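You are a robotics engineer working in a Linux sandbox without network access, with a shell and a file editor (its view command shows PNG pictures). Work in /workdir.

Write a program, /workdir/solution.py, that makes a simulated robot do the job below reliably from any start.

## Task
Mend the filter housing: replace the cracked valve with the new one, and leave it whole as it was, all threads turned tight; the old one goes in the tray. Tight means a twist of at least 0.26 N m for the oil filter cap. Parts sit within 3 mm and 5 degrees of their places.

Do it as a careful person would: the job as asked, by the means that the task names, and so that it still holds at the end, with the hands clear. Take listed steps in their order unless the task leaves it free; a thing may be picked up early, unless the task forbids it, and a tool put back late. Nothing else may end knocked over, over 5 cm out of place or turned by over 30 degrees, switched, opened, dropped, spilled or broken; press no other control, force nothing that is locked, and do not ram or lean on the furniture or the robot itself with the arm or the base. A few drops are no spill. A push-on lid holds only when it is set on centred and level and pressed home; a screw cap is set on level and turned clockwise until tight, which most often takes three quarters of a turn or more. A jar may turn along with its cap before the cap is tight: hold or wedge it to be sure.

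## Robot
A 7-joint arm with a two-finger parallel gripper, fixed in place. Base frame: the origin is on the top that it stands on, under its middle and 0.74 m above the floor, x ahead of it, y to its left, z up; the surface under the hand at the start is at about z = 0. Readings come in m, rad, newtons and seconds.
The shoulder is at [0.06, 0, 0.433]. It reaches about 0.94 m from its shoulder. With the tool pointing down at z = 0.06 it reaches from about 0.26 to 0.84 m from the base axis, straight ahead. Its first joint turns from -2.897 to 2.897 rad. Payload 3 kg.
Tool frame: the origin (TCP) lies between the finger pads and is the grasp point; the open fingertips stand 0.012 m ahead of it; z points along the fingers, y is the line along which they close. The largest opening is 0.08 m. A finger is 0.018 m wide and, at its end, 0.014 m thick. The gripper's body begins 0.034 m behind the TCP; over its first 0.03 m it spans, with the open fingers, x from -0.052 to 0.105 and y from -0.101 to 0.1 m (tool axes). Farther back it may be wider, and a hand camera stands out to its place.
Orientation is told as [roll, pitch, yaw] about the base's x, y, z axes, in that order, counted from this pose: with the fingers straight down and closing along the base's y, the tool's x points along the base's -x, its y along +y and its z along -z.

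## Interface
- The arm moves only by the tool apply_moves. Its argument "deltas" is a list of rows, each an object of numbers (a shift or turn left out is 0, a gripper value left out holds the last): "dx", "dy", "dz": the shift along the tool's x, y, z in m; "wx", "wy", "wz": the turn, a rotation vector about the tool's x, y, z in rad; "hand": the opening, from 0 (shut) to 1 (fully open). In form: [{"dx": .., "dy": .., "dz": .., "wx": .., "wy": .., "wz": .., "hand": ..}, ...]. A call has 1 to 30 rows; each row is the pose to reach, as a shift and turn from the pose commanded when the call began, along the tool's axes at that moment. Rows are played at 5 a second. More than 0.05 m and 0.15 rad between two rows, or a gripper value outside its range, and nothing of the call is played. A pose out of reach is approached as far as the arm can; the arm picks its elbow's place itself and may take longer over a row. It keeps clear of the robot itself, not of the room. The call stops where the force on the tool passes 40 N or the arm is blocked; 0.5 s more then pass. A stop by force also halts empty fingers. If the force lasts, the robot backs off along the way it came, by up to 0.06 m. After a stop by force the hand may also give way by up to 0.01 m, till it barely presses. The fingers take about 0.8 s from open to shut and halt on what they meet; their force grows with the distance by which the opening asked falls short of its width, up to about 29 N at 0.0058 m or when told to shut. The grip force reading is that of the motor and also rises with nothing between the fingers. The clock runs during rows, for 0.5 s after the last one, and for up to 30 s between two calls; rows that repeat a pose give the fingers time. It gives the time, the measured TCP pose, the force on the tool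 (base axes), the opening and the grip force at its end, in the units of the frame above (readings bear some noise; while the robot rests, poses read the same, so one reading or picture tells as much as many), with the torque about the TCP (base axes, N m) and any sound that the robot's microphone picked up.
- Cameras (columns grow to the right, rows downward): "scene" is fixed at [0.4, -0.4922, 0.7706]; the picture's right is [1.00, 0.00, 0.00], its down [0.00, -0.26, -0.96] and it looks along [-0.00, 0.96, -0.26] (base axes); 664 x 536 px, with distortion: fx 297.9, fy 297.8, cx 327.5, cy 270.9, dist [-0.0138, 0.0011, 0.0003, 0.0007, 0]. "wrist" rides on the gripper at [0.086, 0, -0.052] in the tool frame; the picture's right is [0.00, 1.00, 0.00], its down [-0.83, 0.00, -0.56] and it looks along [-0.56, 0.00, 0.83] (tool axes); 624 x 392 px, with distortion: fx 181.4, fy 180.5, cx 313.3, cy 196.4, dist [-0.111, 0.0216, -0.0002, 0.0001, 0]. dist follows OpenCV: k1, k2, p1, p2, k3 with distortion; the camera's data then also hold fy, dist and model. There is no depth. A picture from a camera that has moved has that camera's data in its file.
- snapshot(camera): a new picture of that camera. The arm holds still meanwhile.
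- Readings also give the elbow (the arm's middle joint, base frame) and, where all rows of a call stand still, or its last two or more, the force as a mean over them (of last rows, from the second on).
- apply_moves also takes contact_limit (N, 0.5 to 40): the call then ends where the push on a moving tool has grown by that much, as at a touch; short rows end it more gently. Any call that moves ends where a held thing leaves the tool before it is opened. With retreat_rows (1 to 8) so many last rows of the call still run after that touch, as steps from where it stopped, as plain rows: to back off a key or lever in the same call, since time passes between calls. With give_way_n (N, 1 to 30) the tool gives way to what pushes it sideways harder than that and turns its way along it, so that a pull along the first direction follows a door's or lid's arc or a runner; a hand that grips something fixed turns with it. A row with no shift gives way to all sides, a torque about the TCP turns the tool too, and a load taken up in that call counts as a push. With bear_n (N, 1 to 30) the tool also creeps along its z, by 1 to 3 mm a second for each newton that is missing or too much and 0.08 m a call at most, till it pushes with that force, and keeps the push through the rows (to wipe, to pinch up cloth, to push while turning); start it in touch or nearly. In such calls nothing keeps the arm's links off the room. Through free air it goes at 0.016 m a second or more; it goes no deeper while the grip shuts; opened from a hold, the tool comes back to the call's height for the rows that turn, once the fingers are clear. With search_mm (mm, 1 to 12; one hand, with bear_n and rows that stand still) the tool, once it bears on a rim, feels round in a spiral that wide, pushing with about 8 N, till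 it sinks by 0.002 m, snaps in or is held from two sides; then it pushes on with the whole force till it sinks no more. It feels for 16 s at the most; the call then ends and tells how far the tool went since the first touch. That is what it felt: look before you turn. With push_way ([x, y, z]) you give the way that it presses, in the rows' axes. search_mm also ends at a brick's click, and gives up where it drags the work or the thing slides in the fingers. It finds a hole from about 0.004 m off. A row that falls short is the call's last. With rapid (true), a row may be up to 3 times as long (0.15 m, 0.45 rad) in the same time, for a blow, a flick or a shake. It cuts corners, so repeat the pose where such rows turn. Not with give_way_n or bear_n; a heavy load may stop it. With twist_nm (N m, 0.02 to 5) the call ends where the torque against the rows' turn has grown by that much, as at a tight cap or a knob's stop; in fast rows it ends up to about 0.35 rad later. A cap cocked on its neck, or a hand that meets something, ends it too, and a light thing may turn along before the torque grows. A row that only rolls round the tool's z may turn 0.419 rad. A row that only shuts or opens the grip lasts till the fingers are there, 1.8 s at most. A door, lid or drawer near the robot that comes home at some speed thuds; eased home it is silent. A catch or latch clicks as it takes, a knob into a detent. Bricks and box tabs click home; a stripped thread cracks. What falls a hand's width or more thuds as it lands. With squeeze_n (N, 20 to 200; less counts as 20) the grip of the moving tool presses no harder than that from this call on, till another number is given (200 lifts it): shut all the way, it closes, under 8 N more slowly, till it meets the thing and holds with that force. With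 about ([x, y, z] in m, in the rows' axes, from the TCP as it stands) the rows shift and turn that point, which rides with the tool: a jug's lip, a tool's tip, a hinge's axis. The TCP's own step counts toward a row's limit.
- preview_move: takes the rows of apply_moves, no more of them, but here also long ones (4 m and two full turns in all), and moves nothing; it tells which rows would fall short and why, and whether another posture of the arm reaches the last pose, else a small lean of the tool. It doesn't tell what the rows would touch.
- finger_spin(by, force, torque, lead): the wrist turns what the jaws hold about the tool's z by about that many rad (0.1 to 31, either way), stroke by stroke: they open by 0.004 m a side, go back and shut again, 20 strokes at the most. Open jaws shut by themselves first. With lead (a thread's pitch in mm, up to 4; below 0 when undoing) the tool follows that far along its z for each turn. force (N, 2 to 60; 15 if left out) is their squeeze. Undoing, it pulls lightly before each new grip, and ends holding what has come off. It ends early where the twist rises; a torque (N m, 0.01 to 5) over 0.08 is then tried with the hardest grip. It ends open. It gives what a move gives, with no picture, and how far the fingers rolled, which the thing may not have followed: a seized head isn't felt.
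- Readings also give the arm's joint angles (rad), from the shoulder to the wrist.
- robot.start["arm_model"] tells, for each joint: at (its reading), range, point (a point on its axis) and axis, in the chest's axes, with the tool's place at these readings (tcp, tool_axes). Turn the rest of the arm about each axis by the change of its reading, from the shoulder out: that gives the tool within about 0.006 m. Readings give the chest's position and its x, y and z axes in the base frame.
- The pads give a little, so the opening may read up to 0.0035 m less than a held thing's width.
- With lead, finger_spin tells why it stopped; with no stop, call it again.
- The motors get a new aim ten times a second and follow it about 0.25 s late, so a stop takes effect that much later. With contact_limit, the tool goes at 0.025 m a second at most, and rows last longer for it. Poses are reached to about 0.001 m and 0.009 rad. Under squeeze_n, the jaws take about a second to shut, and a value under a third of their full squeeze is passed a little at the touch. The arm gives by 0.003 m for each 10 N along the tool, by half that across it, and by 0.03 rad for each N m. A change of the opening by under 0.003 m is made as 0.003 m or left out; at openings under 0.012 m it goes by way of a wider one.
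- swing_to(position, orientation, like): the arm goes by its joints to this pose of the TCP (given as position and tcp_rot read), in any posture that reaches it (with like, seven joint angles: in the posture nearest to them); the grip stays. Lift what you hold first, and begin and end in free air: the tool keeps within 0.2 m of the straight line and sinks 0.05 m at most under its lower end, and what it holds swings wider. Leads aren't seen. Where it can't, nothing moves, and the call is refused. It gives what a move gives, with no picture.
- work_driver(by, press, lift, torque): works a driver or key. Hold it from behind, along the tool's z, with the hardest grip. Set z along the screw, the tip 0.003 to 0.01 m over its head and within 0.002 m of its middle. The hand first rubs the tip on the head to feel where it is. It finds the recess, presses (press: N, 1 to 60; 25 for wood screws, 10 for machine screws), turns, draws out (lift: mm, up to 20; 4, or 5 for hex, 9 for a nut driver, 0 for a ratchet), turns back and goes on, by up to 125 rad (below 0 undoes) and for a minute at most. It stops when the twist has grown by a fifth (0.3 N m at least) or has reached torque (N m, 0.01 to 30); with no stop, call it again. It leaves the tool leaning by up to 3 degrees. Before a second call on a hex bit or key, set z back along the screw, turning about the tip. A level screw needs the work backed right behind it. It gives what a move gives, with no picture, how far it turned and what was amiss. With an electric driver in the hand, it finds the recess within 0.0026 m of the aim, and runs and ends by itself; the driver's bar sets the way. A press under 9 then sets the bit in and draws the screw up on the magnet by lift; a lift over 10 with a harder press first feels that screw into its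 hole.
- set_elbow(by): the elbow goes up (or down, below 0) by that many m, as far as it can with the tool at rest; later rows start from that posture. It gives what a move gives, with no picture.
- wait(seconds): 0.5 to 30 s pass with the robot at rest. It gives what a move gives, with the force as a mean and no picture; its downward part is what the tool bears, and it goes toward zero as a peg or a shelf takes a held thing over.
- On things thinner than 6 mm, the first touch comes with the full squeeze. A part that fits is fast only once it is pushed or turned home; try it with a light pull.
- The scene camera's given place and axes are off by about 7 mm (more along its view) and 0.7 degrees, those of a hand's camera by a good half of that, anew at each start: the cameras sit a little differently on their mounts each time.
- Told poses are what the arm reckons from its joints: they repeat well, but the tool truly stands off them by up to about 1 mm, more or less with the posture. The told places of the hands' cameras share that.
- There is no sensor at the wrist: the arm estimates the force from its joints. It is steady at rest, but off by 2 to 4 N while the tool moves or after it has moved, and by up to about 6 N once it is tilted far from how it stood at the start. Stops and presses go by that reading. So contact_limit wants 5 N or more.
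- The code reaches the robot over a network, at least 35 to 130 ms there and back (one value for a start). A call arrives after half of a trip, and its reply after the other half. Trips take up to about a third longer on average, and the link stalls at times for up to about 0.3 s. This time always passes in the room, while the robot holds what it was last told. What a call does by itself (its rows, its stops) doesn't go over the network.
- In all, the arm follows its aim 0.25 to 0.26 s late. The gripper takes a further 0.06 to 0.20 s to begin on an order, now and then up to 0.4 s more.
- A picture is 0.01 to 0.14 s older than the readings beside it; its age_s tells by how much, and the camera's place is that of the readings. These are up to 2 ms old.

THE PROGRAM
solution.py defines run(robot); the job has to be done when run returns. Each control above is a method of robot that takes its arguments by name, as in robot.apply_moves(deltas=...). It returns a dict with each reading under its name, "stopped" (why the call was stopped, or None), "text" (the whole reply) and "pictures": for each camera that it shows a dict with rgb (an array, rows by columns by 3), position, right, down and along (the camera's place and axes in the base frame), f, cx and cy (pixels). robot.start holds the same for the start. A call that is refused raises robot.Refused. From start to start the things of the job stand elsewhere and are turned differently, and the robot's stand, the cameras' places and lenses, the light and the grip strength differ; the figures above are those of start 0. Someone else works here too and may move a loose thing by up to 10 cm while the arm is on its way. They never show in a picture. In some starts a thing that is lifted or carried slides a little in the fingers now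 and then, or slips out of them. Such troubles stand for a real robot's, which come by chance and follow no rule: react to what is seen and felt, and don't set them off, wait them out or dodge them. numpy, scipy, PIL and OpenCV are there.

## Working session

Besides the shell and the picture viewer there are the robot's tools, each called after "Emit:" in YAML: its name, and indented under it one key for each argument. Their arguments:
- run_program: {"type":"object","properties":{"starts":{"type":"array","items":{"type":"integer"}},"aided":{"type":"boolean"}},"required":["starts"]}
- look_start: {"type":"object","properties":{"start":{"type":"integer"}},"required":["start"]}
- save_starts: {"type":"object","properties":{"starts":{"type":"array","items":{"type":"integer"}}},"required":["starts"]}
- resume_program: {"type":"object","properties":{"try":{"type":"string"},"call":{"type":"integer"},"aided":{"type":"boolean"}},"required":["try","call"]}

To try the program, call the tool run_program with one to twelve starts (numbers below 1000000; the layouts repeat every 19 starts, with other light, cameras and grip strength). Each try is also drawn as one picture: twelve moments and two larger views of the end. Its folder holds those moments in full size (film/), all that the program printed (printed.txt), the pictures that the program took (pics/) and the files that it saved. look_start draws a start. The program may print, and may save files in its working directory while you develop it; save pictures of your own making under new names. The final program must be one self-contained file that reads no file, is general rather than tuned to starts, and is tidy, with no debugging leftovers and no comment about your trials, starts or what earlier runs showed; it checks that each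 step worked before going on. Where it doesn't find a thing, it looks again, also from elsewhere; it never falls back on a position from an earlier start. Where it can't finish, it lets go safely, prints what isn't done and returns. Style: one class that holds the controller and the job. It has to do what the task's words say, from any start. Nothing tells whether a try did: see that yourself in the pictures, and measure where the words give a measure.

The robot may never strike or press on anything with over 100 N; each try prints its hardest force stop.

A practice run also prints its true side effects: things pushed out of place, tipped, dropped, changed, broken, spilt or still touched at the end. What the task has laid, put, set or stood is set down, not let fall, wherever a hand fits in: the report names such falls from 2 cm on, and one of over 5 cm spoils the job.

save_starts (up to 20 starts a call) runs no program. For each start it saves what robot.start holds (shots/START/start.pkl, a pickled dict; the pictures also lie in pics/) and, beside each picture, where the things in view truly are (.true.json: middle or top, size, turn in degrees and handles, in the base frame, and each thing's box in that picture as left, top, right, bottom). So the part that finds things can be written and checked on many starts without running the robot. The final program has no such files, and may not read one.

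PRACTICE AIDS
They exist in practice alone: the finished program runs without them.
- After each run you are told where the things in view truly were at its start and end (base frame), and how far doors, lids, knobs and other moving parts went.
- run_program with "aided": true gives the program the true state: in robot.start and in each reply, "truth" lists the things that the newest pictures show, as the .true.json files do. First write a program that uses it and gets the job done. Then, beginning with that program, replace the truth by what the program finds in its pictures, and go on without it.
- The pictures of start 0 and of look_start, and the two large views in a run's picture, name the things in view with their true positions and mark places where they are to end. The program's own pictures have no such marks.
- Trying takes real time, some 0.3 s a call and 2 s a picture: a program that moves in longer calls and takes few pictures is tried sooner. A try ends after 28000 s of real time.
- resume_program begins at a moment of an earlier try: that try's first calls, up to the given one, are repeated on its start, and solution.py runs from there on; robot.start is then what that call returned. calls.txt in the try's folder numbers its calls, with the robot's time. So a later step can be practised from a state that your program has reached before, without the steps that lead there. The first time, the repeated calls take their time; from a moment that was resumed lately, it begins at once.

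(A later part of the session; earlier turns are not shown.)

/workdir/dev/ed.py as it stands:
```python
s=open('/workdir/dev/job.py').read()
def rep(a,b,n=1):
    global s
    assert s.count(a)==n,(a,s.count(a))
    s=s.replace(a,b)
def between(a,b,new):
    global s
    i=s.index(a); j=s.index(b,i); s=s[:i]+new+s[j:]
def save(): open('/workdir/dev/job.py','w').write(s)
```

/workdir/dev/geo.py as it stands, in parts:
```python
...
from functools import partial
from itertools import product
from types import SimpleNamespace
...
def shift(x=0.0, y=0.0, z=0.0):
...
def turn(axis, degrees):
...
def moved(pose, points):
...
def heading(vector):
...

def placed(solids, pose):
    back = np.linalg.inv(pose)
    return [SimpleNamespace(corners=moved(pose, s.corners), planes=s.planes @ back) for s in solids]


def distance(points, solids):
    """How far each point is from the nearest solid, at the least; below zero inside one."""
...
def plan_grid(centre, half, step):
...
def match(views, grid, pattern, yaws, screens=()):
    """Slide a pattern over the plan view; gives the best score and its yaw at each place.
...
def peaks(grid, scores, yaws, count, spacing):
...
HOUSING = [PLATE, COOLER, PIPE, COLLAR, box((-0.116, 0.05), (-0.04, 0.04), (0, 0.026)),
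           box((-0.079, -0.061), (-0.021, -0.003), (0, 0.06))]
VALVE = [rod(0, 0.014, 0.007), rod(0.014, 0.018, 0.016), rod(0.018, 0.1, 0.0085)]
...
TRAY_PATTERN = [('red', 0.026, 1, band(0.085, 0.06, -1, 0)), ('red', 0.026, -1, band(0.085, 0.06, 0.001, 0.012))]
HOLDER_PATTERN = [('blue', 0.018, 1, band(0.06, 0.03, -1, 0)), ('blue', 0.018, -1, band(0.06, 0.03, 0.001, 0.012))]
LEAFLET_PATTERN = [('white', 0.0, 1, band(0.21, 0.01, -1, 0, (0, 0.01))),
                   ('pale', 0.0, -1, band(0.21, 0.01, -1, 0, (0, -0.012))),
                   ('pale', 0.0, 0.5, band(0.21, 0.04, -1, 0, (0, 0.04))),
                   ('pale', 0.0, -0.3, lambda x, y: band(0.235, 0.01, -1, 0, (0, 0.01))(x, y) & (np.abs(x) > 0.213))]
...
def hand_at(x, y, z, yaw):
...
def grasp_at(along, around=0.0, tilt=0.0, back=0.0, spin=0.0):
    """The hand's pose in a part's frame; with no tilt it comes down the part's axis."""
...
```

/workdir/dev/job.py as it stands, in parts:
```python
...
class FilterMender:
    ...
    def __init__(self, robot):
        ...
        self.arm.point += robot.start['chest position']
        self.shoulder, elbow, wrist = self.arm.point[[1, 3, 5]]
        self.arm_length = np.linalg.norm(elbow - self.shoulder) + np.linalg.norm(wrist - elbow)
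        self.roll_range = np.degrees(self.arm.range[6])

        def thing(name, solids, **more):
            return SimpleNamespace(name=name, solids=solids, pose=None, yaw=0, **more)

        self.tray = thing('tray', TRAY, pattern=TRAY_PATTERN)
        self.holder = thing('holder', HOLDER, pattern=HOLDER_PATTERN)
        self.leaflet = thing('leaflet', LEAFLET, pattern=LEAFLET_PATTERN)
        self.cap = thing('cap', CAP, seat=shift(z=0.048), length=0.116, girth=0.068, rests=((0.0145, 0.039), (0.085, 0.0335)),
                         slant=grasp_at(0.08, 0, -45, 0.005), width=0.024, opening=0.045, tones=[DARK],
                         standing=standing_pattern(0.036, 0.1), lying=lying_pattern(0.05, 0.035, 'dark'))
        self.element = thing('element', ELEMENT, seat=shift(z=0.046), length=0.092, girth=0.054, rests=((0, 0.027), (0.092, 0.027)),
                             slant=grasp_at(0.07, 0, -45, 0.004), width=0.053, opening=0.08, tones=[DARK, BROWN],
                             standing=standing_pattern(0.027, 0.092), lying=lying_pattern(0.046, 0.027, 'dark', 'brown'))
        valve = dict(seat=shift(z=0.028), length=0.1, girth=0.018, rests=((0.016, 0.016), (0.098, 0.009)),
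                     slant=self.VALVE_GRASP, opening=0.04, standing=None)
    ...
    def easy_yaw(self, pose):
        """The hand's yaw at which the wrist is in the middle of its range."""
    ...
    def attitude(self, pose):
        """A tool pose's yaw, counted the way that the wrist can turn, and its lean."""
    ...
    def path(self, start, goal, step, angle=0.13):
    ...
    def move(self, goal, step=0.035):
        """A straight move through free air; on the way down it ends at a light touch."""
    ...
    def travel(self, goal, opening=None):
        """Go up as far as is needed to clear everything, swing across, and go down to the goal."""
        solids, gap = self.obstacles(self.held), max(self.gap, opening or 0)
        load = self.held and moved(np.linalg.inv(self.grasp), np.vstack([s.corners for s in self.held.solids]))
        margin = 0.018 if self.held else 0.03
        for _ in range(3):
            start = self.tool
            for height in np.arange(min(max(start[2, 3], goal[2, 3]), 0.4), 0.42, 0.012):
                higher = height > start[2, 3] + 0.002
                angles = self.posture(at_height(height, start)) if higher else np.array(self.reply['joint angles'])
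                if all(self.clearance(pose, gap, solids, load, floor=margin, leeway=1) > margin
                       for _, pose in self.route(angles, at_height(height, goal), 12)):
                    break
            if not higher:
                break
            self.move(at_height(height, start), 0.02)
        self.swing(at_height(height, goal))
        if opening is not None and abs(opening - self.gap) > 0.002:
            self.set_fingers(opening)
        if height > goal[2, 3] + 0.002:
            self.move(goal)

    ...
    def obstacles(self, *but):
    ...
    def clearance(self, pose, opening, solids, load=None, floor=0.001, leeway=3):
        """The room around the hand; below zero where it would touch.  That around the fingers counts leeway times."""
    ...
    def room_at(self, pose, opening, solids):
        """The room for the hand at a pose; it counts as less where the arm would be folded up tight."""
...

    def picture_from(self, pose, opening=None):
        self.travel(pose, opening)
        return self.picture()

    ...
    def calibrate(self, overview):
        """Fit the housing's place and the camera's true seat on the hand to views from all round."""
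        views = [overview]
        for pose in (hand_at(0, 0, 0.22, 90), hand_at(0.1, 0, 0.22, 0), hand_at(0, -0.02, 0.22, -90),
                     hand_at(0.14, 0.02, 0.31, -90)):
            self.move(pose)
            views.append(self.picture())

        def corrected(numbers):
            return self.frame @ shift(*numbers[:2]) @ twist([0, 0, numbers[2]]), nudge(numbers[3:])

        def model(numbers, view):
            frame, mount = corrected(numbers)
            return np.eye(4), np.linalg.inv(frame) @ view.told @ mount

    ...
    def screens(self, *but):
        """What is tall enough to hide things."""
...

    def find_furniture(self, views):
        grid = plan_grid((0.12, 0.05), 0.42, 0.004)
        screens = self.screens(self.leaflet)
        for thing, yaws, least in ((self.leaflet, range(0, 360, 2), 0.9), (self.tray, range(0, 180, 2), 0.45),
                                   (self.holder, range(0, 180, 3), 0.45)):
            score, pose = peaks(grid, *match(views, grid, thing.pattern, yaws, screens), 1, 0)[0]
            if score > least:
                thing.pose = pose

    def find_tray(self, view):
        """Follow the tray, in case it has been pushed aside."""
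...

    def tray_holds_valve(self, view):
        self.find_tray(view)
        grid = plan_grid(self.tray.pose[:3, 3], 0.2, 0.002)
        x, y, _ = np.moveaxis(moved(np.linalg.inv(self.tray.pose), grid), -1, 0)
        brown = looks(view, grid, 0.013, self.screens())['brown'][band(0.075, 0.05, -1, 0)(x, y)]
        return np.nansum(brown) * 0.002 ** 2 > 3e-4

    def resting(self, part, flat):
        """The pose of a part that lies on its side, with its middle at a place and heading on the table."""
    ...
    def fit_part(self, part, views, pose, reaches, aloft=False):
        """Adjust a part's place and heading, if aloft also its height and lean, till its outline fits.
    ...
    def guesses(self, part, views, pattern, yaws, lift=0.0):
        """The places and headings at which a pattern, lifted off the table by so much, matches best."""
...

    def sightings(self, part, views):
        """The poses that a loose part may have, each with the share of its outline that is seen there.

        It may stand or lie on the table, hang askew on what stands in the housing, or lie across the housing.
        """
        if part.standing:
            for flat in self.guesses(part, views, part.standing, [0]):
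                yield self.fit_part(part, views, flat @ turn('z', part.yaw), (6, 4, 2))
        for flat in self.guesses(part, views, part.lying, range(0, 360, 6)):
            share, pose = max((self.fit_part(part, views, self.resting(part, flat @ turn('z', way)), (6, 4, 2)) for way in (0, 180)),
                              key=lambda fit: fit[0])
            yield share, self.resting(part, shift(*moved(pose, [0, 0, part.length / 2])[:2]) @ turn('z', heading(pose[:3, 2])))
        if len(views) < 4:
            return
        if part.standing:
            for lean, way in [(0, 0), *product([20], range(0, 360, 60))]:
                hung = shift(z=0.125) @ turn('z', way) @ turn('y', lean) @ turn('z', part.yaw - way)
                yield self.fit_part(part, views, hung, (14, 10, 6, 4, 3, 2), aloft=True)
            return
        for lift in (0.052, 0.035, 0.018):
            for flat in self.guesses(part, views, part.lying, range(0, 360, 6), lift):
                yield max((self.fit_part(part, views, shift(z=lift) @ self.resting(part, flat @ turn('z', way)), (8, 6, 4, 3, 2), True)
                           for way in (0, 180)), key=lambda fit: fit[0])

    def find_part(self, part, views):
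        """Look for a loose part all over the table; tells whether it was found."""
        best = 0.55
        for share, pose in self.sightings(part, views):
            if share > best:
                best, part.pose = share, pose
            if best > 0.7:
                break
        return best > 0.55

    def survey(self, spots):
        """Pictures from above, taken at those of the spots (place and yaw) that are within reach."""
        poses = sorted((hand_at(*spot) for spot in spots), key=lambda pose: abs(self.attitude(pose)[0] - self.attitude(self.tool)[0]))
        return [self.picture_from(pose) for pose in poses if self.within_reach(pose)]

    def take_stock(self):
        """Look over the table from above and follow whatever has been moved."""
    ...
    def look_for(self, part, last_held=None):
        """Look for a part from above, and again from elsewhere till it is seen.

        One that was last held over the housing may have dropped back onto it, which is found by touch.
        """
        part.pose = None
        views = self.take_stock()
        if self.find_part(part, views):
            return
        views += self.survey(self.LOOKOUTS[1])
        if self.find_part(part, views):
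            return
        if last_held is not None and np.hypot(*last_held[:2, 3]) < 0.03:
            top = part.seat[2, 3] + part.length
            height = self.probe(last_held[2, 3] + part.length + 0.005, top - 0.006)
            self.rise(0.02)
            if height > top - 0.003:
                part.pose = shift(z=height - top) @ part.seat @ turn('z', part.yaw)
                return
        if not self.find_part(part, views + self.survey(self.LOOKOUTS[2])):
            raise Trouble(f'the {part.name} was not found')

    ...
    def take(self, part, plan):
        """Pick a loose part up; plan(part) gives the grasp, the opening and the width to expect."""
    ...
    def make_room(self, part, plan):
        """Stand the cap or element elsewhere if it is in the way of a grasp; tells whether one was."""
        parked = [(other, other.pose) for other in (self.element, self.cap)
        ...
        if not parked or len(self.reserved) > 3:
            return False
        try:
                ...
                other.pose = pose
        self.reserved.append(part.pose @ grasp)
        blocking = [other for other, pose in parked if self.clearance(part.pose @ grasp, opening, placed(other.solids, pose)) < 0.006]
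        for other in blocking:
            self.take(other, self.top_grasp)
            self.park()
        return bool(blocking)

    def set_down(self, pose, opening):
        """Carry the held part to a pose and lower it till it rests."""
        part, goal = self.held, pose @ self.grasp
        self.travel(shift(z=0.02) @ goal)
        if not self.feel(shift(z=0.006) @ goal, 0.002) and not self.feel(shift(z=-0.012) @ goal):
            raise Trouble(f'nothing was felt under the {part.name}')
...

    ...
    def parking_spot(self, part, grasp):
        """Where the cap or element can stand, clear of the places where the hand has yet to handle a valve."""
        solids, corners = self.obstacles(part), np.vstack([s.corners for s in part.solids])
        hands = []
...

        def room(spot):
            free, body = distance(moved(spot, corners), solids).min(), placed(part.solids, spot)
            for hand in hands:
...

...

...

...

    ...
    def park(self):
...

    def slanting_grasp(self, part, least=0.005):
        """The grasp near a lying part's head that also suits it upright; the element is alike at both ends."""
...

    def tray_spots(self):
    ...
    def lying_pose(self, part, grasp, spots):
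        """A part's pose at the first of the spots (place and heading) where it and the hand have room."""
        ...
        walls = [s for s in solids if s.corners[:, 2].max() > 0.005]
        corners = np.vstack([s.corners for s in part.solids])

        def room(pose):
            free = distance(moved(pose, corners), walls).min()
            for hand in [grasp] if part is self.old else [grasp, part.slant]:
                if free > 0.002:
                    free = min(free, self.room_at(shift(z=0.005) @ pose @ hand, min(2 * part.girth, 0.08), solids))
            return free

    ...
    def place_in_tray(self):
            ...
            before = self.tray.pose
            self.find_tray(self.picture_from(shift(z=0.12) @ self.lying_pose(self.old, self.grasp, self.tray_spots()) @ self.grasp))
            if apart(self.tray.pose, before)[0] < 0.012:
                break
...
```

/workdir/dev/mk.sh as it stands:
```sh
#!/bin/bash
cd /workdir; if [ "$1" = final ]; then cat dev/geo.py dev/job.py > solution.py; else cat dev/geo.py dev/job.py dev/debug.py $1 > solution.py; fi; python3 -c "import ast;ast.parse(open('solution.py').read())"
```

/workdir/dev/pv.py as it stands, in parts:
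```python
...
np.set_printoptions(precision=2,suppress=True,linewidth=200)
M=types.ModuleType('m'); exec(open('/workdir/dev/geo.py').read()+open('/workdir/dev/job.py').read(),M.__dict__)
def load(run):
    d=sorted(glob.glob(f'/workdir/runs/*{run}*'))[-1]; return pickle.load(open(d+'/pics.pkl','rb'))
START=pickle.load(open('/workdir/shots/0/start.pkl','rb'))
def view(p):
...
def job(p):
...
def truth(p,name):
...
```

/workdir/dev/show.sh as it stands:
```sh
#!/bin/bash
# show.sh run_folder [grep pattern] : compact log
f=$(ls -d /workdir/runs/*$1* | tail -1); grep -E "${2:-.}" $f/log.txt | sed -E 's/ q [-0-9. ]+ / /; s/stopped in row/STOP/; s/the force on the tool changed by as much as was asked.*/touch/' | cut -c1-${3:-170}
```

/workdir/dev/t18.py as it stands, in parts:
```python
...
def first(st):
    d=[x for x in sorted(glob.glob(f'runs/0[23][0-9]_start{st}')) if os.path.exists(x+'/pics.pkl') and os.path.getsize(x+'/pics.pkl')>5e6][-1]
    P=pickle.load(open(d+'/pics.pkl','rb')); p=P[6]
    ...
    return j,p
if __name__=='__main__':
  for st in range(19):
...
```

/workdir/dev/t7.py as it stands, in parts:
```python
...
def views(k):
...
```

```bash
cd /workdir && cat > /tmp/e.py <<'E'
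import sys; sys.path.insert(0,'/workdir/dev')
from ed import *
rep('''    def picture_from(self, pose, opening=None):''','''    def lookout(self, x, y, z, yaw):
        """A pose for a picture from above, with the yaw as near to the given one as the wrist allows."""
        easy = self.easy_yaw(shift(x, y, z))
        return hand_at(x, y, z, easy + np.clip((yaw - easy + 180) % 360 - 180, -145, 145))

    def picture_from(self, pose, opening=None):''')
rep('''        for pose in (hand_at(0, 0, 0.22, 90), hand_at(0.1, 0, 0.22, 0), hand_at(0, -0.02, 0.22, -90),
                     hand_at(0.14, 0.02, 0.31, -90)):
            self.move(pose)
''','''        for spot in ((0, 0, 0.22, 90), (0.1, 0, 0.22, 0), (0, -0.02, 0.22, -90), (0.14, 0.02, 0.31, -90)):
            self.move(self.lookout(*spot))
''')
rep('''        poses = sorted((hand_at(*spot) for spot in spots), key=lambda pose: abs(self.attitude(pose)[0] - self.attitude(self.tool)[0]))
''','''        yaw = self.attitude(self.tool)[0]
        poses = sorted((self.lookout(*spot) for spot in spots), key=lambda pose: abs(self.attitude(pose)[0] - yaw))
''')
between('    def sightings(self','    def survey(self','''    def sightings(self, part, views):
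        """The poses in which a loose part may stand or lie on the table, each with the share of its outline seen there."""
        if part.standing:
            for flat in self.guesses(part, views, part.standing, [0]):
                yield self.fit_part(part, views, flat @ turn('z', part.yaw), (6, 4, 2))
        for flat in self.guesses(part, views, part.lying, range(0, 360, 6)):
            share, pose = max((self.fit_part(part, views, self.resting(part, flat @ turn('z', way)), (6, 4, 2)) for way in (0, 180)),
                              key=lambda fit: fit[0])
            yield share, self.resting(part, shift(*moved(pose, [0, 0, part.length / 2])[:2]) @ turn('z', heading(pose[:3, 2])))

    def sightings_aloft(self, part, views):
        """Those in which it may hang askew on what stands in the housing or, a valve, lie across the housing."""
        if part.standing:
            poses = [shift(z=0.125) @ turn('z', way) @ turn('y', lean) @ turn('z', part.yaw - way)
                     for lean, way in [(0, 0), *product([20], range(0, 360, 60))]]
        else:
            poses = (shift(z=lift) @ self.resting(part, flat @ turn('z', way)) for lift in (0.052, 0.035, 0.018)
                     for flat in self.guesses(part, views, part.lying, range(0, 360, 6), lift) for way in (0, 180))
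        for pose in poses:
            share, pose = self.fit_part(part, views, pose, (14, 10, 6, 4, 3, 2) if part.standing else (8, 6, 4, 3, 2), aloft=True)
            yield share - 0.1, pose

    def find_part(self, part, views, aloft=False):
        """Look for a loose part all over the table, if aloft also on the housing; tells whether it was found."""
        best = 0.55
        for share, pose in chain(self.sightings(part, views), self.sightings_aloft(part, views) if aloft else ()):
            if share > best:
                best, part.pose = share, pose
            if best > 0.75:
                break
        return best > 0.55

''')
between('        views = self.take_stock()\n        if self.find_part','        if last_held is not None','''        views = self.take_stock() + self.survey(self.LOOKOUTS[1])
        if self.find_part(part, views, aloft=True):
            return
''')
rep("views + self.survey(self.LOOKOUTS[2])):","views + self.survey(self.LOOKOUTS[2]), aloft=True):")
rep("np.vstack([s.corners for s in self.held.solids]))","surface(self.held.solids))")
rep("solids, corners = self.obstacles(part), np.vstack([s.corners for s in part.solids])","solids, points = self.obstacles(part), surface(part.solids)")
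rep("distance(moved(spot, corners), solids)","distance(moved(spot, points), solids)")
rep("        corners = np.vstack([s.corners for s in part.solids])\n","        points = surface(part.solids)\n")
rep("distance(moved(pose, corners), walls)","distance(moved(pose, points), walls)")
save()
g=open('/workdir/dev/geo.py').read()
g=g.replace("from itertools import product","from itertools import chain, product")
g=g.replace('''def placed(solids, pose):''','''def surface(rods):
    """Points all over the sides of rods."""
    return np.vstack([np.linspace(*np.split(s.corners, 2), int(np.ptp(s.corners[:, 2]) / 0.015) + 2).reshape(-1, 3) for s in rods])


def placed(solids, pose):''')
open('/workdir/dev/geo.py','w').write(g)
E
python3 /tmp/e.py; cat > dev/t24.py <<'E'
import sys,time; sys.path.insert(0,'dev')
from pv import *
for a in sys.argv[1:]:
    run,name,*ns=a.split(':'); ns=[int(n) for n in ns]
    P=[p for p in load(run) if p['n'] in ns]; views=[view(p) for p in P]; j=job(P[-1]); part=getattr(j,name); part.pose=None
    T=[t for t in (truth(p,{'old':'cracked'}.get(name,name)) for p in P) if t]
    print(a,T[0][0]*1000,T[0][1:])
    t=time.time()
    for g in (j.sightings,j.sightings_aloft):
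        for s,pose in g(part,views):
            if s>.3: print('  ',g.__name__,'%.2f'%s,M.moved(pose,[0,0,part.length/2])*1000,'%.0f'%np.degrees(np.arccos(pose[2,2])))
    print(time.time()-t)
E
OMP_NUM_THREADS=1 python3 dev/t24.py 037_start0:old:184:188:192 037_start0:element:121:125:129 037_start4:old:216:219:223:227
```

```text
037_start0:old:184:188:192 [-70.85  51.83  28.  ] (114, 97.0)
   sightings 0.89 [-63.69  53.01  16.86] 99
   sightings_aloft 0.44 [-7.05 26.04 55.47] 87
   sightings_aloft 0.83 [-69.75  51.47  29.31] 114
   sightings_aloft 0.39 [-68.07  48.28  31.94] 71
   sightings_aloft 0.31 [-47.52   4.05  49.1 ] 66
   sightings_aloft 0.84 [-69.9   51.68  28.63] 114
   sightings_aloft 0.30 [-14.8   31.06  38.43] 91
16.098843097686768
037_start0:element:121:125:129 [ -5.09   3.04 170.  ] (6, 45.0)
   sightings_aloft 0.85 [ -4.32   2.2  171.13] 6
   sightings_aloft 0.88 [ -4.27   2.37 171.07] 6
   sightings_aloft 0.85 [ -4.24   2.33 171.16] 6
   sightings_aloft 0.85 [ -4.3    2.21 171.08] 6
   sightings_aloft 0.86 [ -4.35   2.24 171.  ] 6
11.341522693634033
037_start4:old:216:219:223:227 [ 0.81  0.11 89.  ] (1, 45.0)
   sightings 0.35 [ 318.87 -169.21   17.11] 95
   sightings 0.34 [ 287.53 -170.65   15.48] 98
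16.396512508392334
```

```bash
cd /workdir && cat > /tmp/e.py <<'E'
import sys; sys.path.insert(0,'/workdir/dev')
from ed import *
rep('''            yield share, self.resting(part, shift(*moved(pose, [0, 0, part.length / 2])[:2]) @ turn('z', heading(pose[:3, 2])))
''','''            pose = self.resting(part, shift(*moved(pose, [0, 0, part.length / 2])[:2]) @ turn('z', heading(pose[:3, 2])))
            yield share - 0.2 * (distance(moved(pose, surface(part.solids)), HOUSING).min() < -0.004), pose
''')
rep('''                    free = min(free, self.room_at(shift(z=0.005) @ pose @ hand, min(2 * part.girth, 0.08), solids))
''','''                    free = min(free, self.room_at(shift(z=0.005 * (part.solids is VALVE)) @ pose @ hand, min(2 * part.girth, 0.08), solids))
''')
rep("def slanting_grasp(self, part, least=0.005):","def slanting_grasp(self, part, least=0.001):")
save()
E
python3 /tmp/e.py; dev/mk.sh dev/x2.py; OMP_NUM_THREADS=1 python3 dev/mc.py 1 | cut -c1-170
```

```text
0 cap(-150,140)r14 ele(-70,110)r15 T17 T15 T14 cpu 0
1 T11 new(100,-160)h-30r17 cap(-150,-125)r13 ele(-130,110)r15 T12 T15 T13 cpu 2
2 F4 new(100,-160)h0r23 cap(-90,-195)r13 ele(-150,140)r13 T13 T14 T13 cpu 3
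3 T6 new(80,-160)h0r12 cap(-150,140)r18 ele(-70,110)r15 T13 T15 T26 cpu 1
4 T10 new(80,-160)h-30r13 cap(10,140)r32 ele(-150,110)r14 T12 T14 T32 cpu 1
5 T12 new(80,-160)h0r12 cap(-130,-165)r13 ele(-70,-125)r15 T13 T15 T13 cpu 2
6 T6 new(80,-160)h-60r12 cap(370,20)r60 ele(-70,-195)r6 T12 T16 T69 cpu 4
7 F17 new(100,-160)h180r32 cap(170,110)r35 ele(-150,110)r26 T18 T23 T35 cpu 3
8 F15 new(100,-160)h0r23 cap(-110,-195)r17 ele(-70,-125)r15 T13 T13 T17 cpu 3
9 F7 new(100,-160)h180r32 cap(-150,110)r13 ele(-130,-125)r13 T18 T13 T21 cpu 2
10 F17 new(100,-160)h0r23 cap(-110,-165)r16 ele(-150,110)r16 T13 T33 T16 cpu 2
11 T17 new(100,-160)h0r20 cap(-150,140)r29 ele(-70,110)r15 T13 T15 T40 cpu 1
12 F14 new(100,-160)h0r23 cap(-150,-125)r17 ele(50,110)r13 T13 T13 T17 cpu 1
13 T12 new(100,-160)h0r20 cap(-90,-165)r13 ele(330,110)r6 T13 T44 T13 cpu 3
14 cap(-130,-125)r13 ele(-150,110)r14 F4 new(60,-160)h90r30 T10 T34 T13 cpu 3
15 T5 new(100,-160)h-60r20 cap(-150,110)r17 ele(-70,-125)r14 T12 T14 T17 cpu 4
16 T15 new(100,-160)h0r18 cap(-130,-195)r13 ele(-90,-125)r15 T13 T13 T13 cpu 2
17 F10 new(100,-160)h180r35 cap(-150,110)r27 ele(-110,-125)r16 T17 T16 T27 cpu 3
18 T13 new(100,-160)h0r20 cap(-150,140)r14 ele(-70,110)r15 T13 T15 T24 cpu 1
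```

Emit:
run_program:
  starts: [2,11,6,8,13,15]
  aided: true

```text
start 2: the program ran to its end; ended at 357 s after 179 calls; force stops 0; side effects: none; picture: runs/038_start2/film.png
truly, at the start (base frame, m): new valve middle [0.303, 0.553, 0.013], turned 11.0 degrees; oil filter cap middle [0.3, 0.364, 0.106], turned 45.0 degrees; scrap tray top [0.576, 0.485, 0.004], turned 45.0 degrees; leaflet middle [0.131, 0.602, 0.133], turned 44.0 degrees; valve holder middle [0.463, 0.569, 0.01], turned 45.0 degrees
truly, at the end (base frame, m): oil filter element middle [0.157, 0.43, 0.027], turned -42.0 degrees; new valve middle [0.486, 0.322, 0.013], turned -39.0 degrees; oil filter cap middle [0.374, 0.164, 0.058], turned -75.0 degrees; cracked valve middle [0.299, 0.364, 0.079], turned 45.0 degrees; scrap tray top [0.576, 0.485, 0.004], turned 45.0 degrees; valve holder middle [0.463, 0.569, 0.01], turned 45.0 degrees; leaflet middle [0.131, 0.602, 0.133], turned 44.0 degrees; tray middle [0.576, 0.485, 0.014], turned 45.0 degrees
DROPPED element at 40 -> -55 148 27 90
remove_element: the element slipped out of the fingers
remove_element: there is no room to grip the element
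remove_element: there is no room to grip the element
remove_element: there is no room to grip the element
remove_element: there is no room to grip the element
Not done: remove element, remove valve, <lambda>, <lambda>, <lambda>
calls 179 sim 356.6 cpu 55

start 11: the program ran to its end; ended at 557 s after 278 calls; force stops 0; side effects: none; picture: runs/038_start11/film.png
truly, at the start (base frame, m): new valve middle [0.299, 0.706, 0.013], turned 82.0 degrees; oil filter cap middle [0.265, 0.47, 0.106], turned 45.0 degrees; scrap tray top [0.541, 0.591, 0.004], turned 45.0 degrees; leaflet middle [0.085, 0.738, 0.133], turned 43.0 degrees
truly, at the end (base frame, m): oil filter element middle [0.138, 0.498, 0.046], turned 158.0 degrees; new valve middle [0.45, 0.428, 0.013], turned -24.0 degrees; oil filter cap middle [0.061, 0.463, 0.058], turned -75.0 degrees; cracked valve middle [0.543, 0.587, 0.018], turned 110.0 degrees; scrap tray top [0.541, 0.591, 0.004], turned 45.0 degrees; tray middle [0.541, 0.591, 0.014], turned 45.0 degrees; valve holder middle [0.428, 0.675, 0.01], turned 45.0 degrees
DROPPED element at 6 -> -14 13 165 24
remove_element: the element slipped out of the fingers
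DROPPED old valve at 2 -> 2 172 14 95
remove_valve: the old valve slipped out of the fingers
calls 278 sim 557.2 cpu 85

start 6: the program ran to its end; ended at 629 s after 309 calls; force stops 0; side effects: none; picture: runs/038_start6/film.png
truly, at the start (base frame, m): new valve middle [0.392, 0.422, 0.016], turned -99.0 degrees; oil filter cap middle [0.265, 0.329, 0.106], turned 45.0 degrees; scrap tray top [0.541, 0.449, 0.004], turned 45.0 degrees; leaflet middle [0.144, 0.517, 0.133], turned 43.0 degrees; valve holder middle [0.428, 0.534, 0.01], turned 45.0 degrees; tray middle [0.541, 0.449, 0.014], turned 45.0 degrees
truly, at the end (base frame, m): oil filter element middle [0.246, 0.135, 0.046], turned -166.0 degrees; new valve middle [0.471, 0.212, 0.014], turned -45.0 degrees; oil filter cap middle [0.512, 0.604, 0.058], turned -75.0 degrees; cracked valve middle [0.54, 0.45, 0.017], turned -66.0 degrees; scrap tray top [0.541, 0.449, 0.004], turned 45.0 degrees; tray middle [0.541, 0.449, 0.014], turned 45.0 degrees; valve holder middle [0.428, 0.534, 0.01], turned 45.0 degrees; leaflet middle [0.144, 0.517, 0.133], turned 43.0 degrees
lay_out_valve: the new valve slipped out of the fingers
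DROPPED element at 35 -> 12 -124 26 90
remove_element: the element slipped out of the fingers
DROPPED old valve at 63 -> 181 -120 13 95
remove_valve: the old valve slipped out of the fingers
calls 309 sim 628.8 cpu 123

start 8: the program ran to its end; ended at 510 s after 241 calls; force stops 0; side effects: none; picture: runs/038_start8/film.png
truly, at the start (base frame, m): new valve middle [0.466, 0.465, 0.013], turned -109.0 degrees; oil filter cap middle [0.301, 0.435, 0.106], turned 45.0 degrees; scrap tray top [0.576, 0.555, 0.004], turned 45.0 degrees; leaflet middle [0.19, 0.575, 0.133], turned 44.0 degrees
truly, at the end (base frame, m): oil filter element middle [0.402, 0.315, 0.027], turned -105.0 degrees; new valve middle [0.485, 0.392, 0.013], turned -38.0 degrees; oil filter cap middle [0.283, 0.24, 0.058], turned 0.0 degrees; cracked valve middle [0.299, 0.435, 0.079], turned 45.0 degrees; scrap tray top [0.576, 0.555, 0.004], turned 45.0 degrees; tray middle [0.576, 0.555, 0.014], turned 45.0 degrees; valve holder middle [0.463, 0.64, 0.01], turned 45.0 degrees; leaflet middle [0.19, 0.575, 0.133], turned 44.0 degrees
DROPPED element at 35 -> -48 -185 27 90
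remove_element: the element slipped out of the fingers
remove_element: there is no room to put the element down
remove_element: there is no room to put the element down
remove_element: there is no room to put the element down
remove_element: there is no room to put the element down
Not done: remove element, remove valve, <lambda>, <lambda>, <lambda>
calls 241 sim 510.3 cpu 66

start 13: the program ran to its end; ended at 532 s after 262 calls; force stops 0; side effects: none; picture: runs/038_start13/film.png
truly, at the start (base frame, m): new valve middle [0.681, -0.409, 0.013], turned 15.0 degrees; oil filter cap middle [0.4, -0.265, 0.106], turned -45.0 degrees; scrap tray top [0.52, -0.541, 0.004], turned -45.0 degrees; leaflet middle [0.541, -0.101, 0.133], turned -42.0 degrees; tray middle [0.52, -0.541, 0.014], turned -45.0 degrees; valve holder middle [0.605, -0.428, 0.01], turned -45.0 degrees
truly, at the end (base frame, m): oil filter element middle [0.711, -0.419, 0.046], turned -13.0 degrees; new valve middle [0.362, -0.444, 0.013], turned 40.0 degrees; oil filter cap middle [0.219, -0.319, 0.058], turned -165.0 degrees; cracked valve middle [0.521, -0.543, 0.018], turned 46.0 degrees; scrap tray top [0.52, -0.541, 0.004], turned -45.0 degrees; tray middle [0.52, -0.541, 0.014], turned -45.0 degrees; valve holder middle [0.605, -0.428, 0.01], turned -45.0 degrees; leaflet middle [0.541, -0.101, 0.133], turned -42.0 degrees
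DROPPED element at 4 -> -1 4 170 6
remove_element: the element slipped out of the fingers
DROPPED old valve at 8 -> 10 -4 92 0
remove_valve: the old valve slipped out of the fingers
calls 262 sim 532.5 cpu 88

start 15: the program ran to its end; ended at 611 s after 285 calls; force stops 0; side effects: none; picture: runs/038_start15/film.png
truly, at the start (base frame, m): new valve middle [0.342, 0.682, 0.013], turned -51.0 degrees; oil filter cap middle [0.265, 0.4, 0.106], turned 45.0 degrees; scrap tray top [0.541, 0.52, 0.004], turned 45.0 degrees; leaflet middle [0.055, 0.536, 0.133], turned 27.0 degrees
truly, at the end (base frame, m): oil filter element middle [0.328, 0.247, 0.046], turned -18.0 degrees; new valve middle [0.342, 0.682, 0.013], turned -51.0 degrees; oil filter cap middle [0.08, 0.372, 0.058], turned -30.0 degrees; cracked valve middle [0.33, 0.425, 0.107], turned 46.0 degrees; scrap tray top [0.541, 0.52, 0.004], turned 45.0 degrees
DROPPED element at 14 -> -18 -17 162 31
remove_element: the element slipped out of the fingers
remove_element: the element slipped out of the fingers
DROPPED old valve at 68 -> 64 -28 107 0
remove_valve: the old valve slipped out of the fingers
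remove_valve: the old valve was not found
remove_valve: the old valve was not found
remove_valve: the old valve was not found
remove_valve: the old valve was not found
Not done: remove valve, <lambda>, <lambda>, <lambda>
calls 285 sim 610.8 cpu 159
```

```bash
cd /workdir && for d in runs/0[23]*; do [ -f $d/log.txt ] || continue; grep -q DROPPED $d/printed.txt && H=h || H=; grep -B1 "left the tool" $d/log.txt | grep -v '^--' | sed -E 's/ q [-0-9. ]+ / /' | awk -v d=${d#runs/}$H 'NR%2==1{a=$2" "$3" "$5" "$6" "$7" "$13} NR%2==0{print d, a, "=>", $2,$3,$5,$6,$7,$13}' ; done | grep -v '=> dropping' | cut -c1-200
```

```text
025_start5 set_fingers<shut_on<take t262 118.4 -161.2 16.5 gap18.2 => move<rise<fit_valve t264 118.6 -161.4 56.2 gap0.0
025_start6 move<travel<set_down t54 185.3 -9.3 128.0 gap2.9 => move<travel<set_down t59 102.7 -116.2 128.2 gap0.0
025_start6 move<travel<set_down t102 67.3 -159.5 83.8 gap2.9 => move<travel<set_down t102 68.7 -160.2 58.9 gap0.0
030_start0 move<travel<set_down t61 134.9 -89.4 108.8 gap18.2 => move<travel<set_down t63 115.3 -159.9 108.5 gap0.0
030_start11 set_fingers<shut_on<take t395 -149.9 -125.6 113.5 gap23.6 => move<travel<fit_cap t397 -150.2 -125.4 208.3 gap0.0
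030_start17 screw<tighten<screw_cap_down t467 3.7 -7.5 172.8 gap24.0 => screw<tighten<screw_cap_down t470 4.0 -22.5 175.6 gap0.0
033_start14 move<travel<set_down t51 102.8 94.2 158.8 gap2.9 => swing<travel<set_down t54 72.1 -151.9 158.7 gap0.0
033_start14 set_fingers<shut_on<take t367 70.2 -126.2 77.5 gap52.1 => move<travel<fit_element t369 70.3 -127.4 168.2 gap2.4
033_start18 set_fingers<shut_on<take t420 -109.3 -125.5 113.5 gap23.6 => move<travel<fit_cap t422 -109.8 -125.2 186.4 gap0.0
035_start60 move<rise<fit_valve t330 117.5 -158.6 56.7 gap18.1 => move<travel<fit_valve t331 117.2 -158.5 174.7 gap0.0
035_start72 draw_element_off<remove_element<attempt t206 -5.9 3.1 221.0 gap53.8 => swing<travel<set_down t208 -60.0 -112.3 221.5 gap2.7
037_start0h move<travel<set_down t467 -72.1 119.6 133.9 gap53.6 => move<travel<set_down t469 -72.2 119.4 169.9 gap32.7
037_start0h set_fingers<shut_on<take t542 -68.1 110.9 77.7 gap53.2 => move<travel<set_down t544 -68.7 110.8 121.8 gap22.0
038_start15h swing<dropping<travel t305 -54.3 -107.7 212.0 gap54.0 => swing<dropping<travel t307 -67.6 -122.3 212.6 gap2.4
038_start6h swing<dropping<travel t75 97.2 -128.3 98.9 gap18.2 => swing<dropping<travel t76 81.0 -143.7 96.8 gap0.0
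```

```bash
cd /workdir && cat > dev/t25.py <<'E'
import sys,time; sys.path.insert(0,'dev')
from pv import *
from itertools import product
for run in ['037_start10','038_start2']:
    p=load(run)[-1]; j=job(p); part=j.element
    print(run,'leaflet',j.leaflet.pose[:2,3],M.heading(j.leaflet.pose[:3,0]),'el',M.moved(part.pose,[0,0,.046]),M.heading(part.pose[:3,2]))
    solids=j.obstacles(part); R=[]
    for ar,sh,tilt,spin,back in product((0,15,-15,30,-30,45,-45),(.2,.35,.5,.65,.8),(-90,-70,-110,-50,-130),(0,180),(0.001,0.006)):
        g=M.grasp_at(sh*.092,ar,tilt,back,spin)
        R.append((j.room_at(part.pose@g,.08,solids),ar,sh,tilt,spin,back))
    R.sort(reverse=True)
    for r in R[:6]: print('  ',np.round(r,3))
p=load('038_start8')[-1]; j=job(p); part=j.element
print({t.name:None if t.pose is None else (t.pose[:2,3]*1000).round() for t in j.things},p['held'],j.leaflet.pose[:2,3])
j.held,j.grasp=part,part.slant
for f in (0,1):
    try: print(j.parking_spot(part,part.slant)[:2,3])
    except M.Trouble as e: print(e)
    j.new.pose=j.new.seat; j.old.pose=None
E
OMP_NUM_THREADS=1 python3 dev/t25.py; dev/show.sh 038_start8 '.' 150 | sed -n '/RECOVERED/,$p' | grep -E 'TROUBLE|shut_on|let_go|FOUND el' | head -20
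```

```text
037_start10 leaflet [-0.1   0.18] -4.0000000000000195 el [-0.1   0.12  0.03] 88.94619156728682
   [  0.    15.     0.5  -90.     0.     0.01]
   [   0.      0.      0.8  -110.      0.      0.01]
   [  0.    15.     0.35 -90.     0.     0.01]
   [  0.     0.     0.5  -90.     0.     0.01]
   [  0.     0.     0.35 -90.     0.     0.01]
   [  0.     0.     0.2  -90.     0.     0.01]
038_start2 leaflet [0.09 0.36] 180.0 el [-0.06  0.15  0.03] -176.8914889799307
   [ -0.09 -15.     0.8  -90.   180.     0.01]
   [ -0.09 -15.     0.8  -90.     0.     0.01]
   [ -0.09 -15.     0.65 -90.   180.     0.01]
   [ -0.09 -15.     0.65 -90.     0.     0.01]
   [ -0.09 -15.     0.8  -70.   180.     0.01]
   [ -0.09 -15.     0.8  -70.     0.     0.01]
{'tray': array([ 280., -110.]), 'holder': array([260.,  30.]), 'leaflet': array([20., 82.]), 'cap': array([-151., -125.]), 'element': array([ -43., -120.]), 'old valve': array([0., 0.]), 'new valve': array([  49., -160.])} None [0.02 0.08]
[-0.11 -0.2 ]
[-0.11 -0.2 ]
   TROUBLE there is no room to grip the element
   TROUBLE there is no room to grip the element
177 set_fingers<shut_on<take t376 p -110.9 -195.7 114.0 F 0 3 -1 Tz-0.06 gap23.8 
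178 set_fingers<shut_on<take t377 p -110.8 -195.6 114.0 F -0 3 -1 Tz-0.05 gap23.8 
185 set_fingers<let_go<set_down t391 p -149.8 -124.9 114.1 F 2 3 -2 Tz-0.02 gap47.9 
   NOT FOUND element -29 -180 27
   FOUND element -29.2 -180.5 27.0 err 0.2 -0.6 0.0 tilt 90/90
   FOUND element -29.2 -180.7 27.0 err 0.1 -0.8 0.0 tilt 90/90
217 set_fingers<shut_on<take t468 p -28.6 -180.9 28.1 F 0 2 -2 Tz-0.01 gap53.1 
218 set_fingers<shut_on<take t469 p -28.6 -180.8 28.1 F 0 2 -2 Tz0.01 gap53.1 
226 set_fingers<let_go<set_down t487 p -20.2 -160.6 28.1 F 2 4 -2 Tz0.00 gap67.0 
   FOUND element -16.6 -159.2 27.0 err 0.0 -0.6 0.0 tilt 90/90
237 set_fingers<shut_on<take t504 p -3.3 -182.0 29.6 F 1 4 -1 Tz0.27 gap53.5 
238 set_fingers<shut_on<take t505 p -3.3 -182.0 29.6 F 1 4 -1 Tz0.26 gap53.5 
240 set_fingers<let_go<withdraw t509 p -3.0 -182.2 29.5 F 0 4 -2 Tz0.21 gap68.6 
```

```bash
cd /workdir && sed -i "s/print('  ',np.round(r,3))/print('  ',round(r[0]*1000,1),r[1:])/; s/for r in R\[:6\]/for r in R[:8]/" dev/t25.py && sed -i "s/    solids=j.obstacles(part); R=\[\]/    j.leaflet.pose=load(run)[8]['poses']['leaflet']; print(j.leaflet.pose[:2,3]); solids=j.obstacles(part); R=[]/" dev/t25.py && OMP_NUM_THREADS=1 python3 dev/t25.py | head -22; python3 dev/pv.py 038_start8; dev/show.sh 038_start8 '.' 150 | sed -n '/^226 /,$p' | grep -E 'TROUBLE' | head
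```

```text
037_start10 leaflet [-0.1   0.18] -4.0000000000000195 el [-0.1   0.12  0.03] 88.94619156728682
[-0.09  0.18]
   1.3 (0, 0.8, -110, 0, 0.006)
   1.2 (15, 0.35, -90, 0, 0.006)
   1.0 (0, 0.5, -90, 0, 0.006)
   1.0 (0, 0.35, -90, 0, 0.006)
   1.0 (0, 0.2, -90, 0, 0.006)
   0.9 (15, 0.5, -90, 0, 0.006)
   -0.2 (-15, 0.8, -110, 0, 0.006)
   -1.6 (15, 0.2, -90, 0, 0.006)
038_start2 leaflet [0.09 0.36] 180.0 el [-0.06  0.15  0.03] -176.8914889799307
[0.05 0.19]
   -19.7 (-15, 0.8, -90, 0, 0.006)
   -19.7 (-15, 0.8, -90, 180, 0.006)
   -20.4 (-15, 0.65, -90, 0, 0.006)
   -20.4 (-15, 0.65, -90, 180, 0.006)
   -21.4 (-15, 0.5, -90, 180, 0.006)
   -21.4 (-15, 0.5, -90, 0, 0.006)
   -22.3 (-15, 0.8, -70, 180, 0.006)
   -22.3 (-15, 0.8, -70, 0, 0.006)
{'tray': array([ 280., -110.]), 'holder': array([260.,  30.]), 'leaflet': array([20., 82.]), 'cap': array([-151., -125.]), 'element': array([ -43., -120.]), 'old valve': array([0., 0.]), 'new valve': array([  49., -160.])} None [0.02 0.08]
[-0.11 -0.2 ]
[(2, 'find_housing'), (6, 'find_housing'), (9, 'calibrate'), (11, 'calibrate'), (13, 'calibrate'), (15, 'calibrate'), (21, 'picture_from'), (25, 'picture_from'), (28, 'picture_from'), (32, 'picture_from'), (36, 'picture_from'), (40, 'picture_from'), (51, '_hold'), (120, '_hold'), (146, 'dropping'), (147, 'dropping'), (153, 'picture_from'), (156, 'picture_from'), (160, 'picture_from'), (164, 'picture_from'), (165, '_rec'), (166, '_rec'), (173, 'picture_from'), (182, '_hold'), (191, 'picture_from'), (195, 'picture_from'), (198, 'picture_from'), (202, 'picture_from'), (206, 'picture_from'), (213, 'picture_from'), (223, '_hold'), (233, 'picture_from')]
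```

```bash
cd /workdir && cat > /tmp/e.py <<'E'
import sys; sys.path.insert(0,'/workdir/dev')
from ed import *
between('    def find_furniture(self','    def tray_holds_valve','''    def locate(self, thing, views):
        """Find the tray, holder or leaflet; once it is known, follow it in case it has been pushed aside."""
        grid, yaws = plan_grid((0.12, 0.05), 0.42, 0.003), np.arange(0, thing.period, 2)
        if thing.pose is not None:
            grid, yaws = plan_grid(thing.pose[:3, 3], 0.36, 0.003), heading(thing.pose[:3, 0]) + np.arange(-40, 41, 2)
        scores, turns = match(views, grid, thing.pattern, yaws, self.screens(self.leaflet))
        if thing.pose is not None:
            away = np.linalg.norm(grid - thing.pose[:3, 3], axis=-1)
            scores -= np.where(away < 0.14, 0.5 * away, np.inf)
        score, pose = peaks(grid, scores, turns, 1, 0)[0]
        if score > thing.least:
            thing.pose = pose

    def find_furniture(self, views):
        for thing in (self.leaflet, self.tray, self.holder):
            self.locate(thing, views)

''')
rep("self.find_tray(view)","self.locate(self.tray, [view])")
rep("            self.find_tray(self.picture_from(shift(z=0.12) @ self.lying_pose(self.old, self.grasp, self.tray_spots()) @ self.grasp))\n",
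"            above = shift(z=0.12) @ self.lying_pose(self.old, self.grasp, self.tray_spots()) @ self.grasp\n            self.locate(self.tray, [self.picture_from(above)])\n")
rep("pattern=TRAY_PATTERN)","pattern=TRAY_PATTERN, period=180, least=0.38)")
rep("pattern=HOLDER_PATTERN)","pattern=HOLDER_PATTERN, period=180, least=0.45)")
rep("pattern=LEAFLET_PATTERN)","pattern=LEAFLET_PATTERN, period=360, least=0.9)")
between('''        self.reserved.append(part.pose @ grasp)
        blocking''','''    def set_down''','''        blocking = [other for other, pose in parked if self.clearance(part.pose @ grasp, opening, placed(other.solids, pose)) < 0.006]
        self.reserved.append(part.pose @ grasp)
        try:
            for other in blocking:
                self.take(other, self.top_grasp)
                self.park()
        finally:
            self.reserved.pop()
        return bool(blocking)

''')
save()
E
python3 /tmp/e.py; cat dev/t18.py | head -14; cat > dev/t26.py <<'E'
# furniture: first finding and following, on recorded pictures
import sys,time; sys.path.insert(0,'dev')
from pv import *
from multiprocessing import Pool
def go(run):
    P=load(run); cal=[p for p in P if 'calibrate' in p['who']]; last=P[P.index(cal[-1])+1]; ov=P[P.index(cal[0])-1]
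    j=job(last); views=[]
    for p in [ov]+cal:
        v=view(p); v.pose=np.linalg.inv(j.frame)@v.told@j.mount; views.append(v)
    old={t.name:t.pose for t in (j.tray,j.holder,j.leaflet)}
    for t in (j.tray,j.holder,j.leaflet): t.pose=None
    for q in (j.cap,j.element,j.old): q.pose=q.seat
    t0=time.process_time(); j.find_furniture(views); dt=time.process_time()-t0
    d=lambda: ' '.join('-' if t.pose is None or old[t.name] is None else '%.0f,%.0f/%.0f'%(*(M.moved(np.linalg.inv(old[t.name]),t.pose[:3,3])[:2]*1000),(M.heading(t.pose[:3,0])-M.heading(old[t.name][:3,0])+90)%180-90) for t in (j.tray,j.holder,j.leaflet))
    out=run+' first '+d()+' %.0fs'%dt
    sv=[p for p in P if 'survey' in p['who']][:2]
    if sv:
        for t in j.things[3:]: t.pose=sv[0]['poses'][t.name]
        j.find_furniture([view(p) for p in sv]); out+='  follow '+d()
    return out
if __name__=='__main__':
    import os
    runs=[os.path.basename(d) for d in sorted(glob.glob('/workdir/runs/03[5-8]*'))]
    runs=[r for r in runs if os.path.exists('/workdir/runs/'+r+'/pics.pkl')]
    for o in Pool(os.cpu_count()).map(go,runs,1): print(o)
E
sed -i "s#d=sorted(glob.glob(f'/workdir/runs/\*{run}\*'))\[-1\]#d=(glob.glob(f'/workdir/runs/{run}') or sorted(glob.glob(f'/workdir/runs/*{run}*')))[-1]#" dev/pv.py; sed -i 's#f=$(ls -d /workdir/runs/\*$1\* | tail -1)#f=/workdir/runs/$1; [ -d $f ] || f=$(ls -d /workdir/runs/*$1* | tail -1)#' dev/show.sh; OMP_NUM_THREADS=1 python3 dev/t26.py
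```

```text
import sys; sys.path.insert(0,'dev')
from pv import *
import os
def first(st):
    d=[x for x in sorted(glob.glob(f'runs/0[23][0-9]_start{st}')) if os.path.exists(x+'/pics.pkl') and os.path.getsize(x+'/pics.pkl')>5e6][-1]
    P=pickle.load(open(d+'/pics.pkl','rb')); p=P[6]
    j=M.FilterMender(SimpleNamespace(start=pickle.load(open(f'shots/{st}/start.pkl','rb')))); j.frame,j.mount=p['frame'],p['mount']
    for t in j.things: t.pose=p['poses'][t.name]
    for t in (j.cap,j.element,j.old): t.pose=t.seat
    return j,p
if __name__=='__main__':
  for st in range(19):
    j,p=first(st)
    def kind():
035_start57 first 2,1/-2 1,-1/0 3,0/0 14s  follow -1,4/0 1,2/0 3,0/0
035_start60 first -1,1/0 1,-1/0 -5,-1/0 13s  follow -1,1/0 1,-1/0 -2,-1/0
035_start61 first 2,-2/-2 1,-1/0 -11,-0/-2 13s  follow 2,-2/0 1,-1/0 -6,-2/0
035_start65 first 2,1/-2 1,-1/0 -10,1/0 13s  follow -1,1/0 1,-1/0 5,1/0
035_start70 first -1,1/0 1,-1/0 3,-0/0 14s
035_start71 first -1,-2/-2 -2,-1/0 2,0/0 14s
035_start72 first -1,1/0 -2,-1/0 -1,1/0 13s  follow -1,1/0 -2,-1/0 -2,3/0
035_start74 first 2,1/-2 1,-1/0 1,0/0 13s
036_start0 first 2,1/-2 1,-1/0 3,0/0 13s  follow -1,4/0 1,-1/0 3,-3/0
036_start10 first -1,1/0 1,-1/0 -4,1/0 12s  follow -1,4/0 1,-1/0 -10,3/0
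036_start11 first -1,1/0 1,-1/0 -3,-2/0 13s  follow -1,1/0 1,-1/0 -3,-2/0
036_start18 first 2,1/-2 1,-1/0 3,-0/0 12s  follow -1,1/0 1,-1/0 3,-3/0
036_start2 first 2,1/-2 -2,2/0 -12,3/-2 12s  follow -1,1/0 1,2/0 -12,3/-2
036_start4 first -1,1/-2 -2,2/0 -11,-0/-2 13s  follow -1,1/0 1,2/0 -6,-2/0
037_start0 first 2,1/-2 1,-1/0 3,0/0 12s  follow 2,1/2 1,-1/0 6,0/0
037_start10 first -1,1/-2 1,-1/0 -4,1/0 12s  follow -1,4/0 1,2/0 -10,3/0
037_start11 first -1,1/0 1,-1/0 -6,1/0 12s  follow -1,1/2 1,-1/0 -6,1/0
037_start2 first 2,1/-2 2,2/0 -16,3/-2 12s  follow -1,1/0 5,2/0 -13,0/-2
037_start4 first -1,1/-2 -2,-1/0 -11,-0/-2 12s  follow -1,1/0 1,-1/0 -6,-2/0
038_start11 first -1,1/0 1,-1/0 -6,1/0 13s  follow -1,1/0 1,-1/0 0,-2/0
038_start13 first -1,1/0 1,-1/0 2,-0/0 10s  follow -1,1/0 1,-1/0 2,-0/0
038_start15 first -1,1/-2 1,-1/0 -1,1/0 10s  follow -1,1/0 1,-1/0 -4,-0/0
038_start2 first 2,1/-2 -2,2/0 -1,0/0 10s  follow -1,1/0 1,2/0 -1,0/0
038_start6 first 2,1/-2 1,-1/0 -13,3/-2 11s  follow -1,1/0 1,-1/0 -13,3/-2
038_start8 first 2,1/-2 1,-1/0 -11,1/0 12s  follow -1,-2/0 1,-1/0 4,1/0
```

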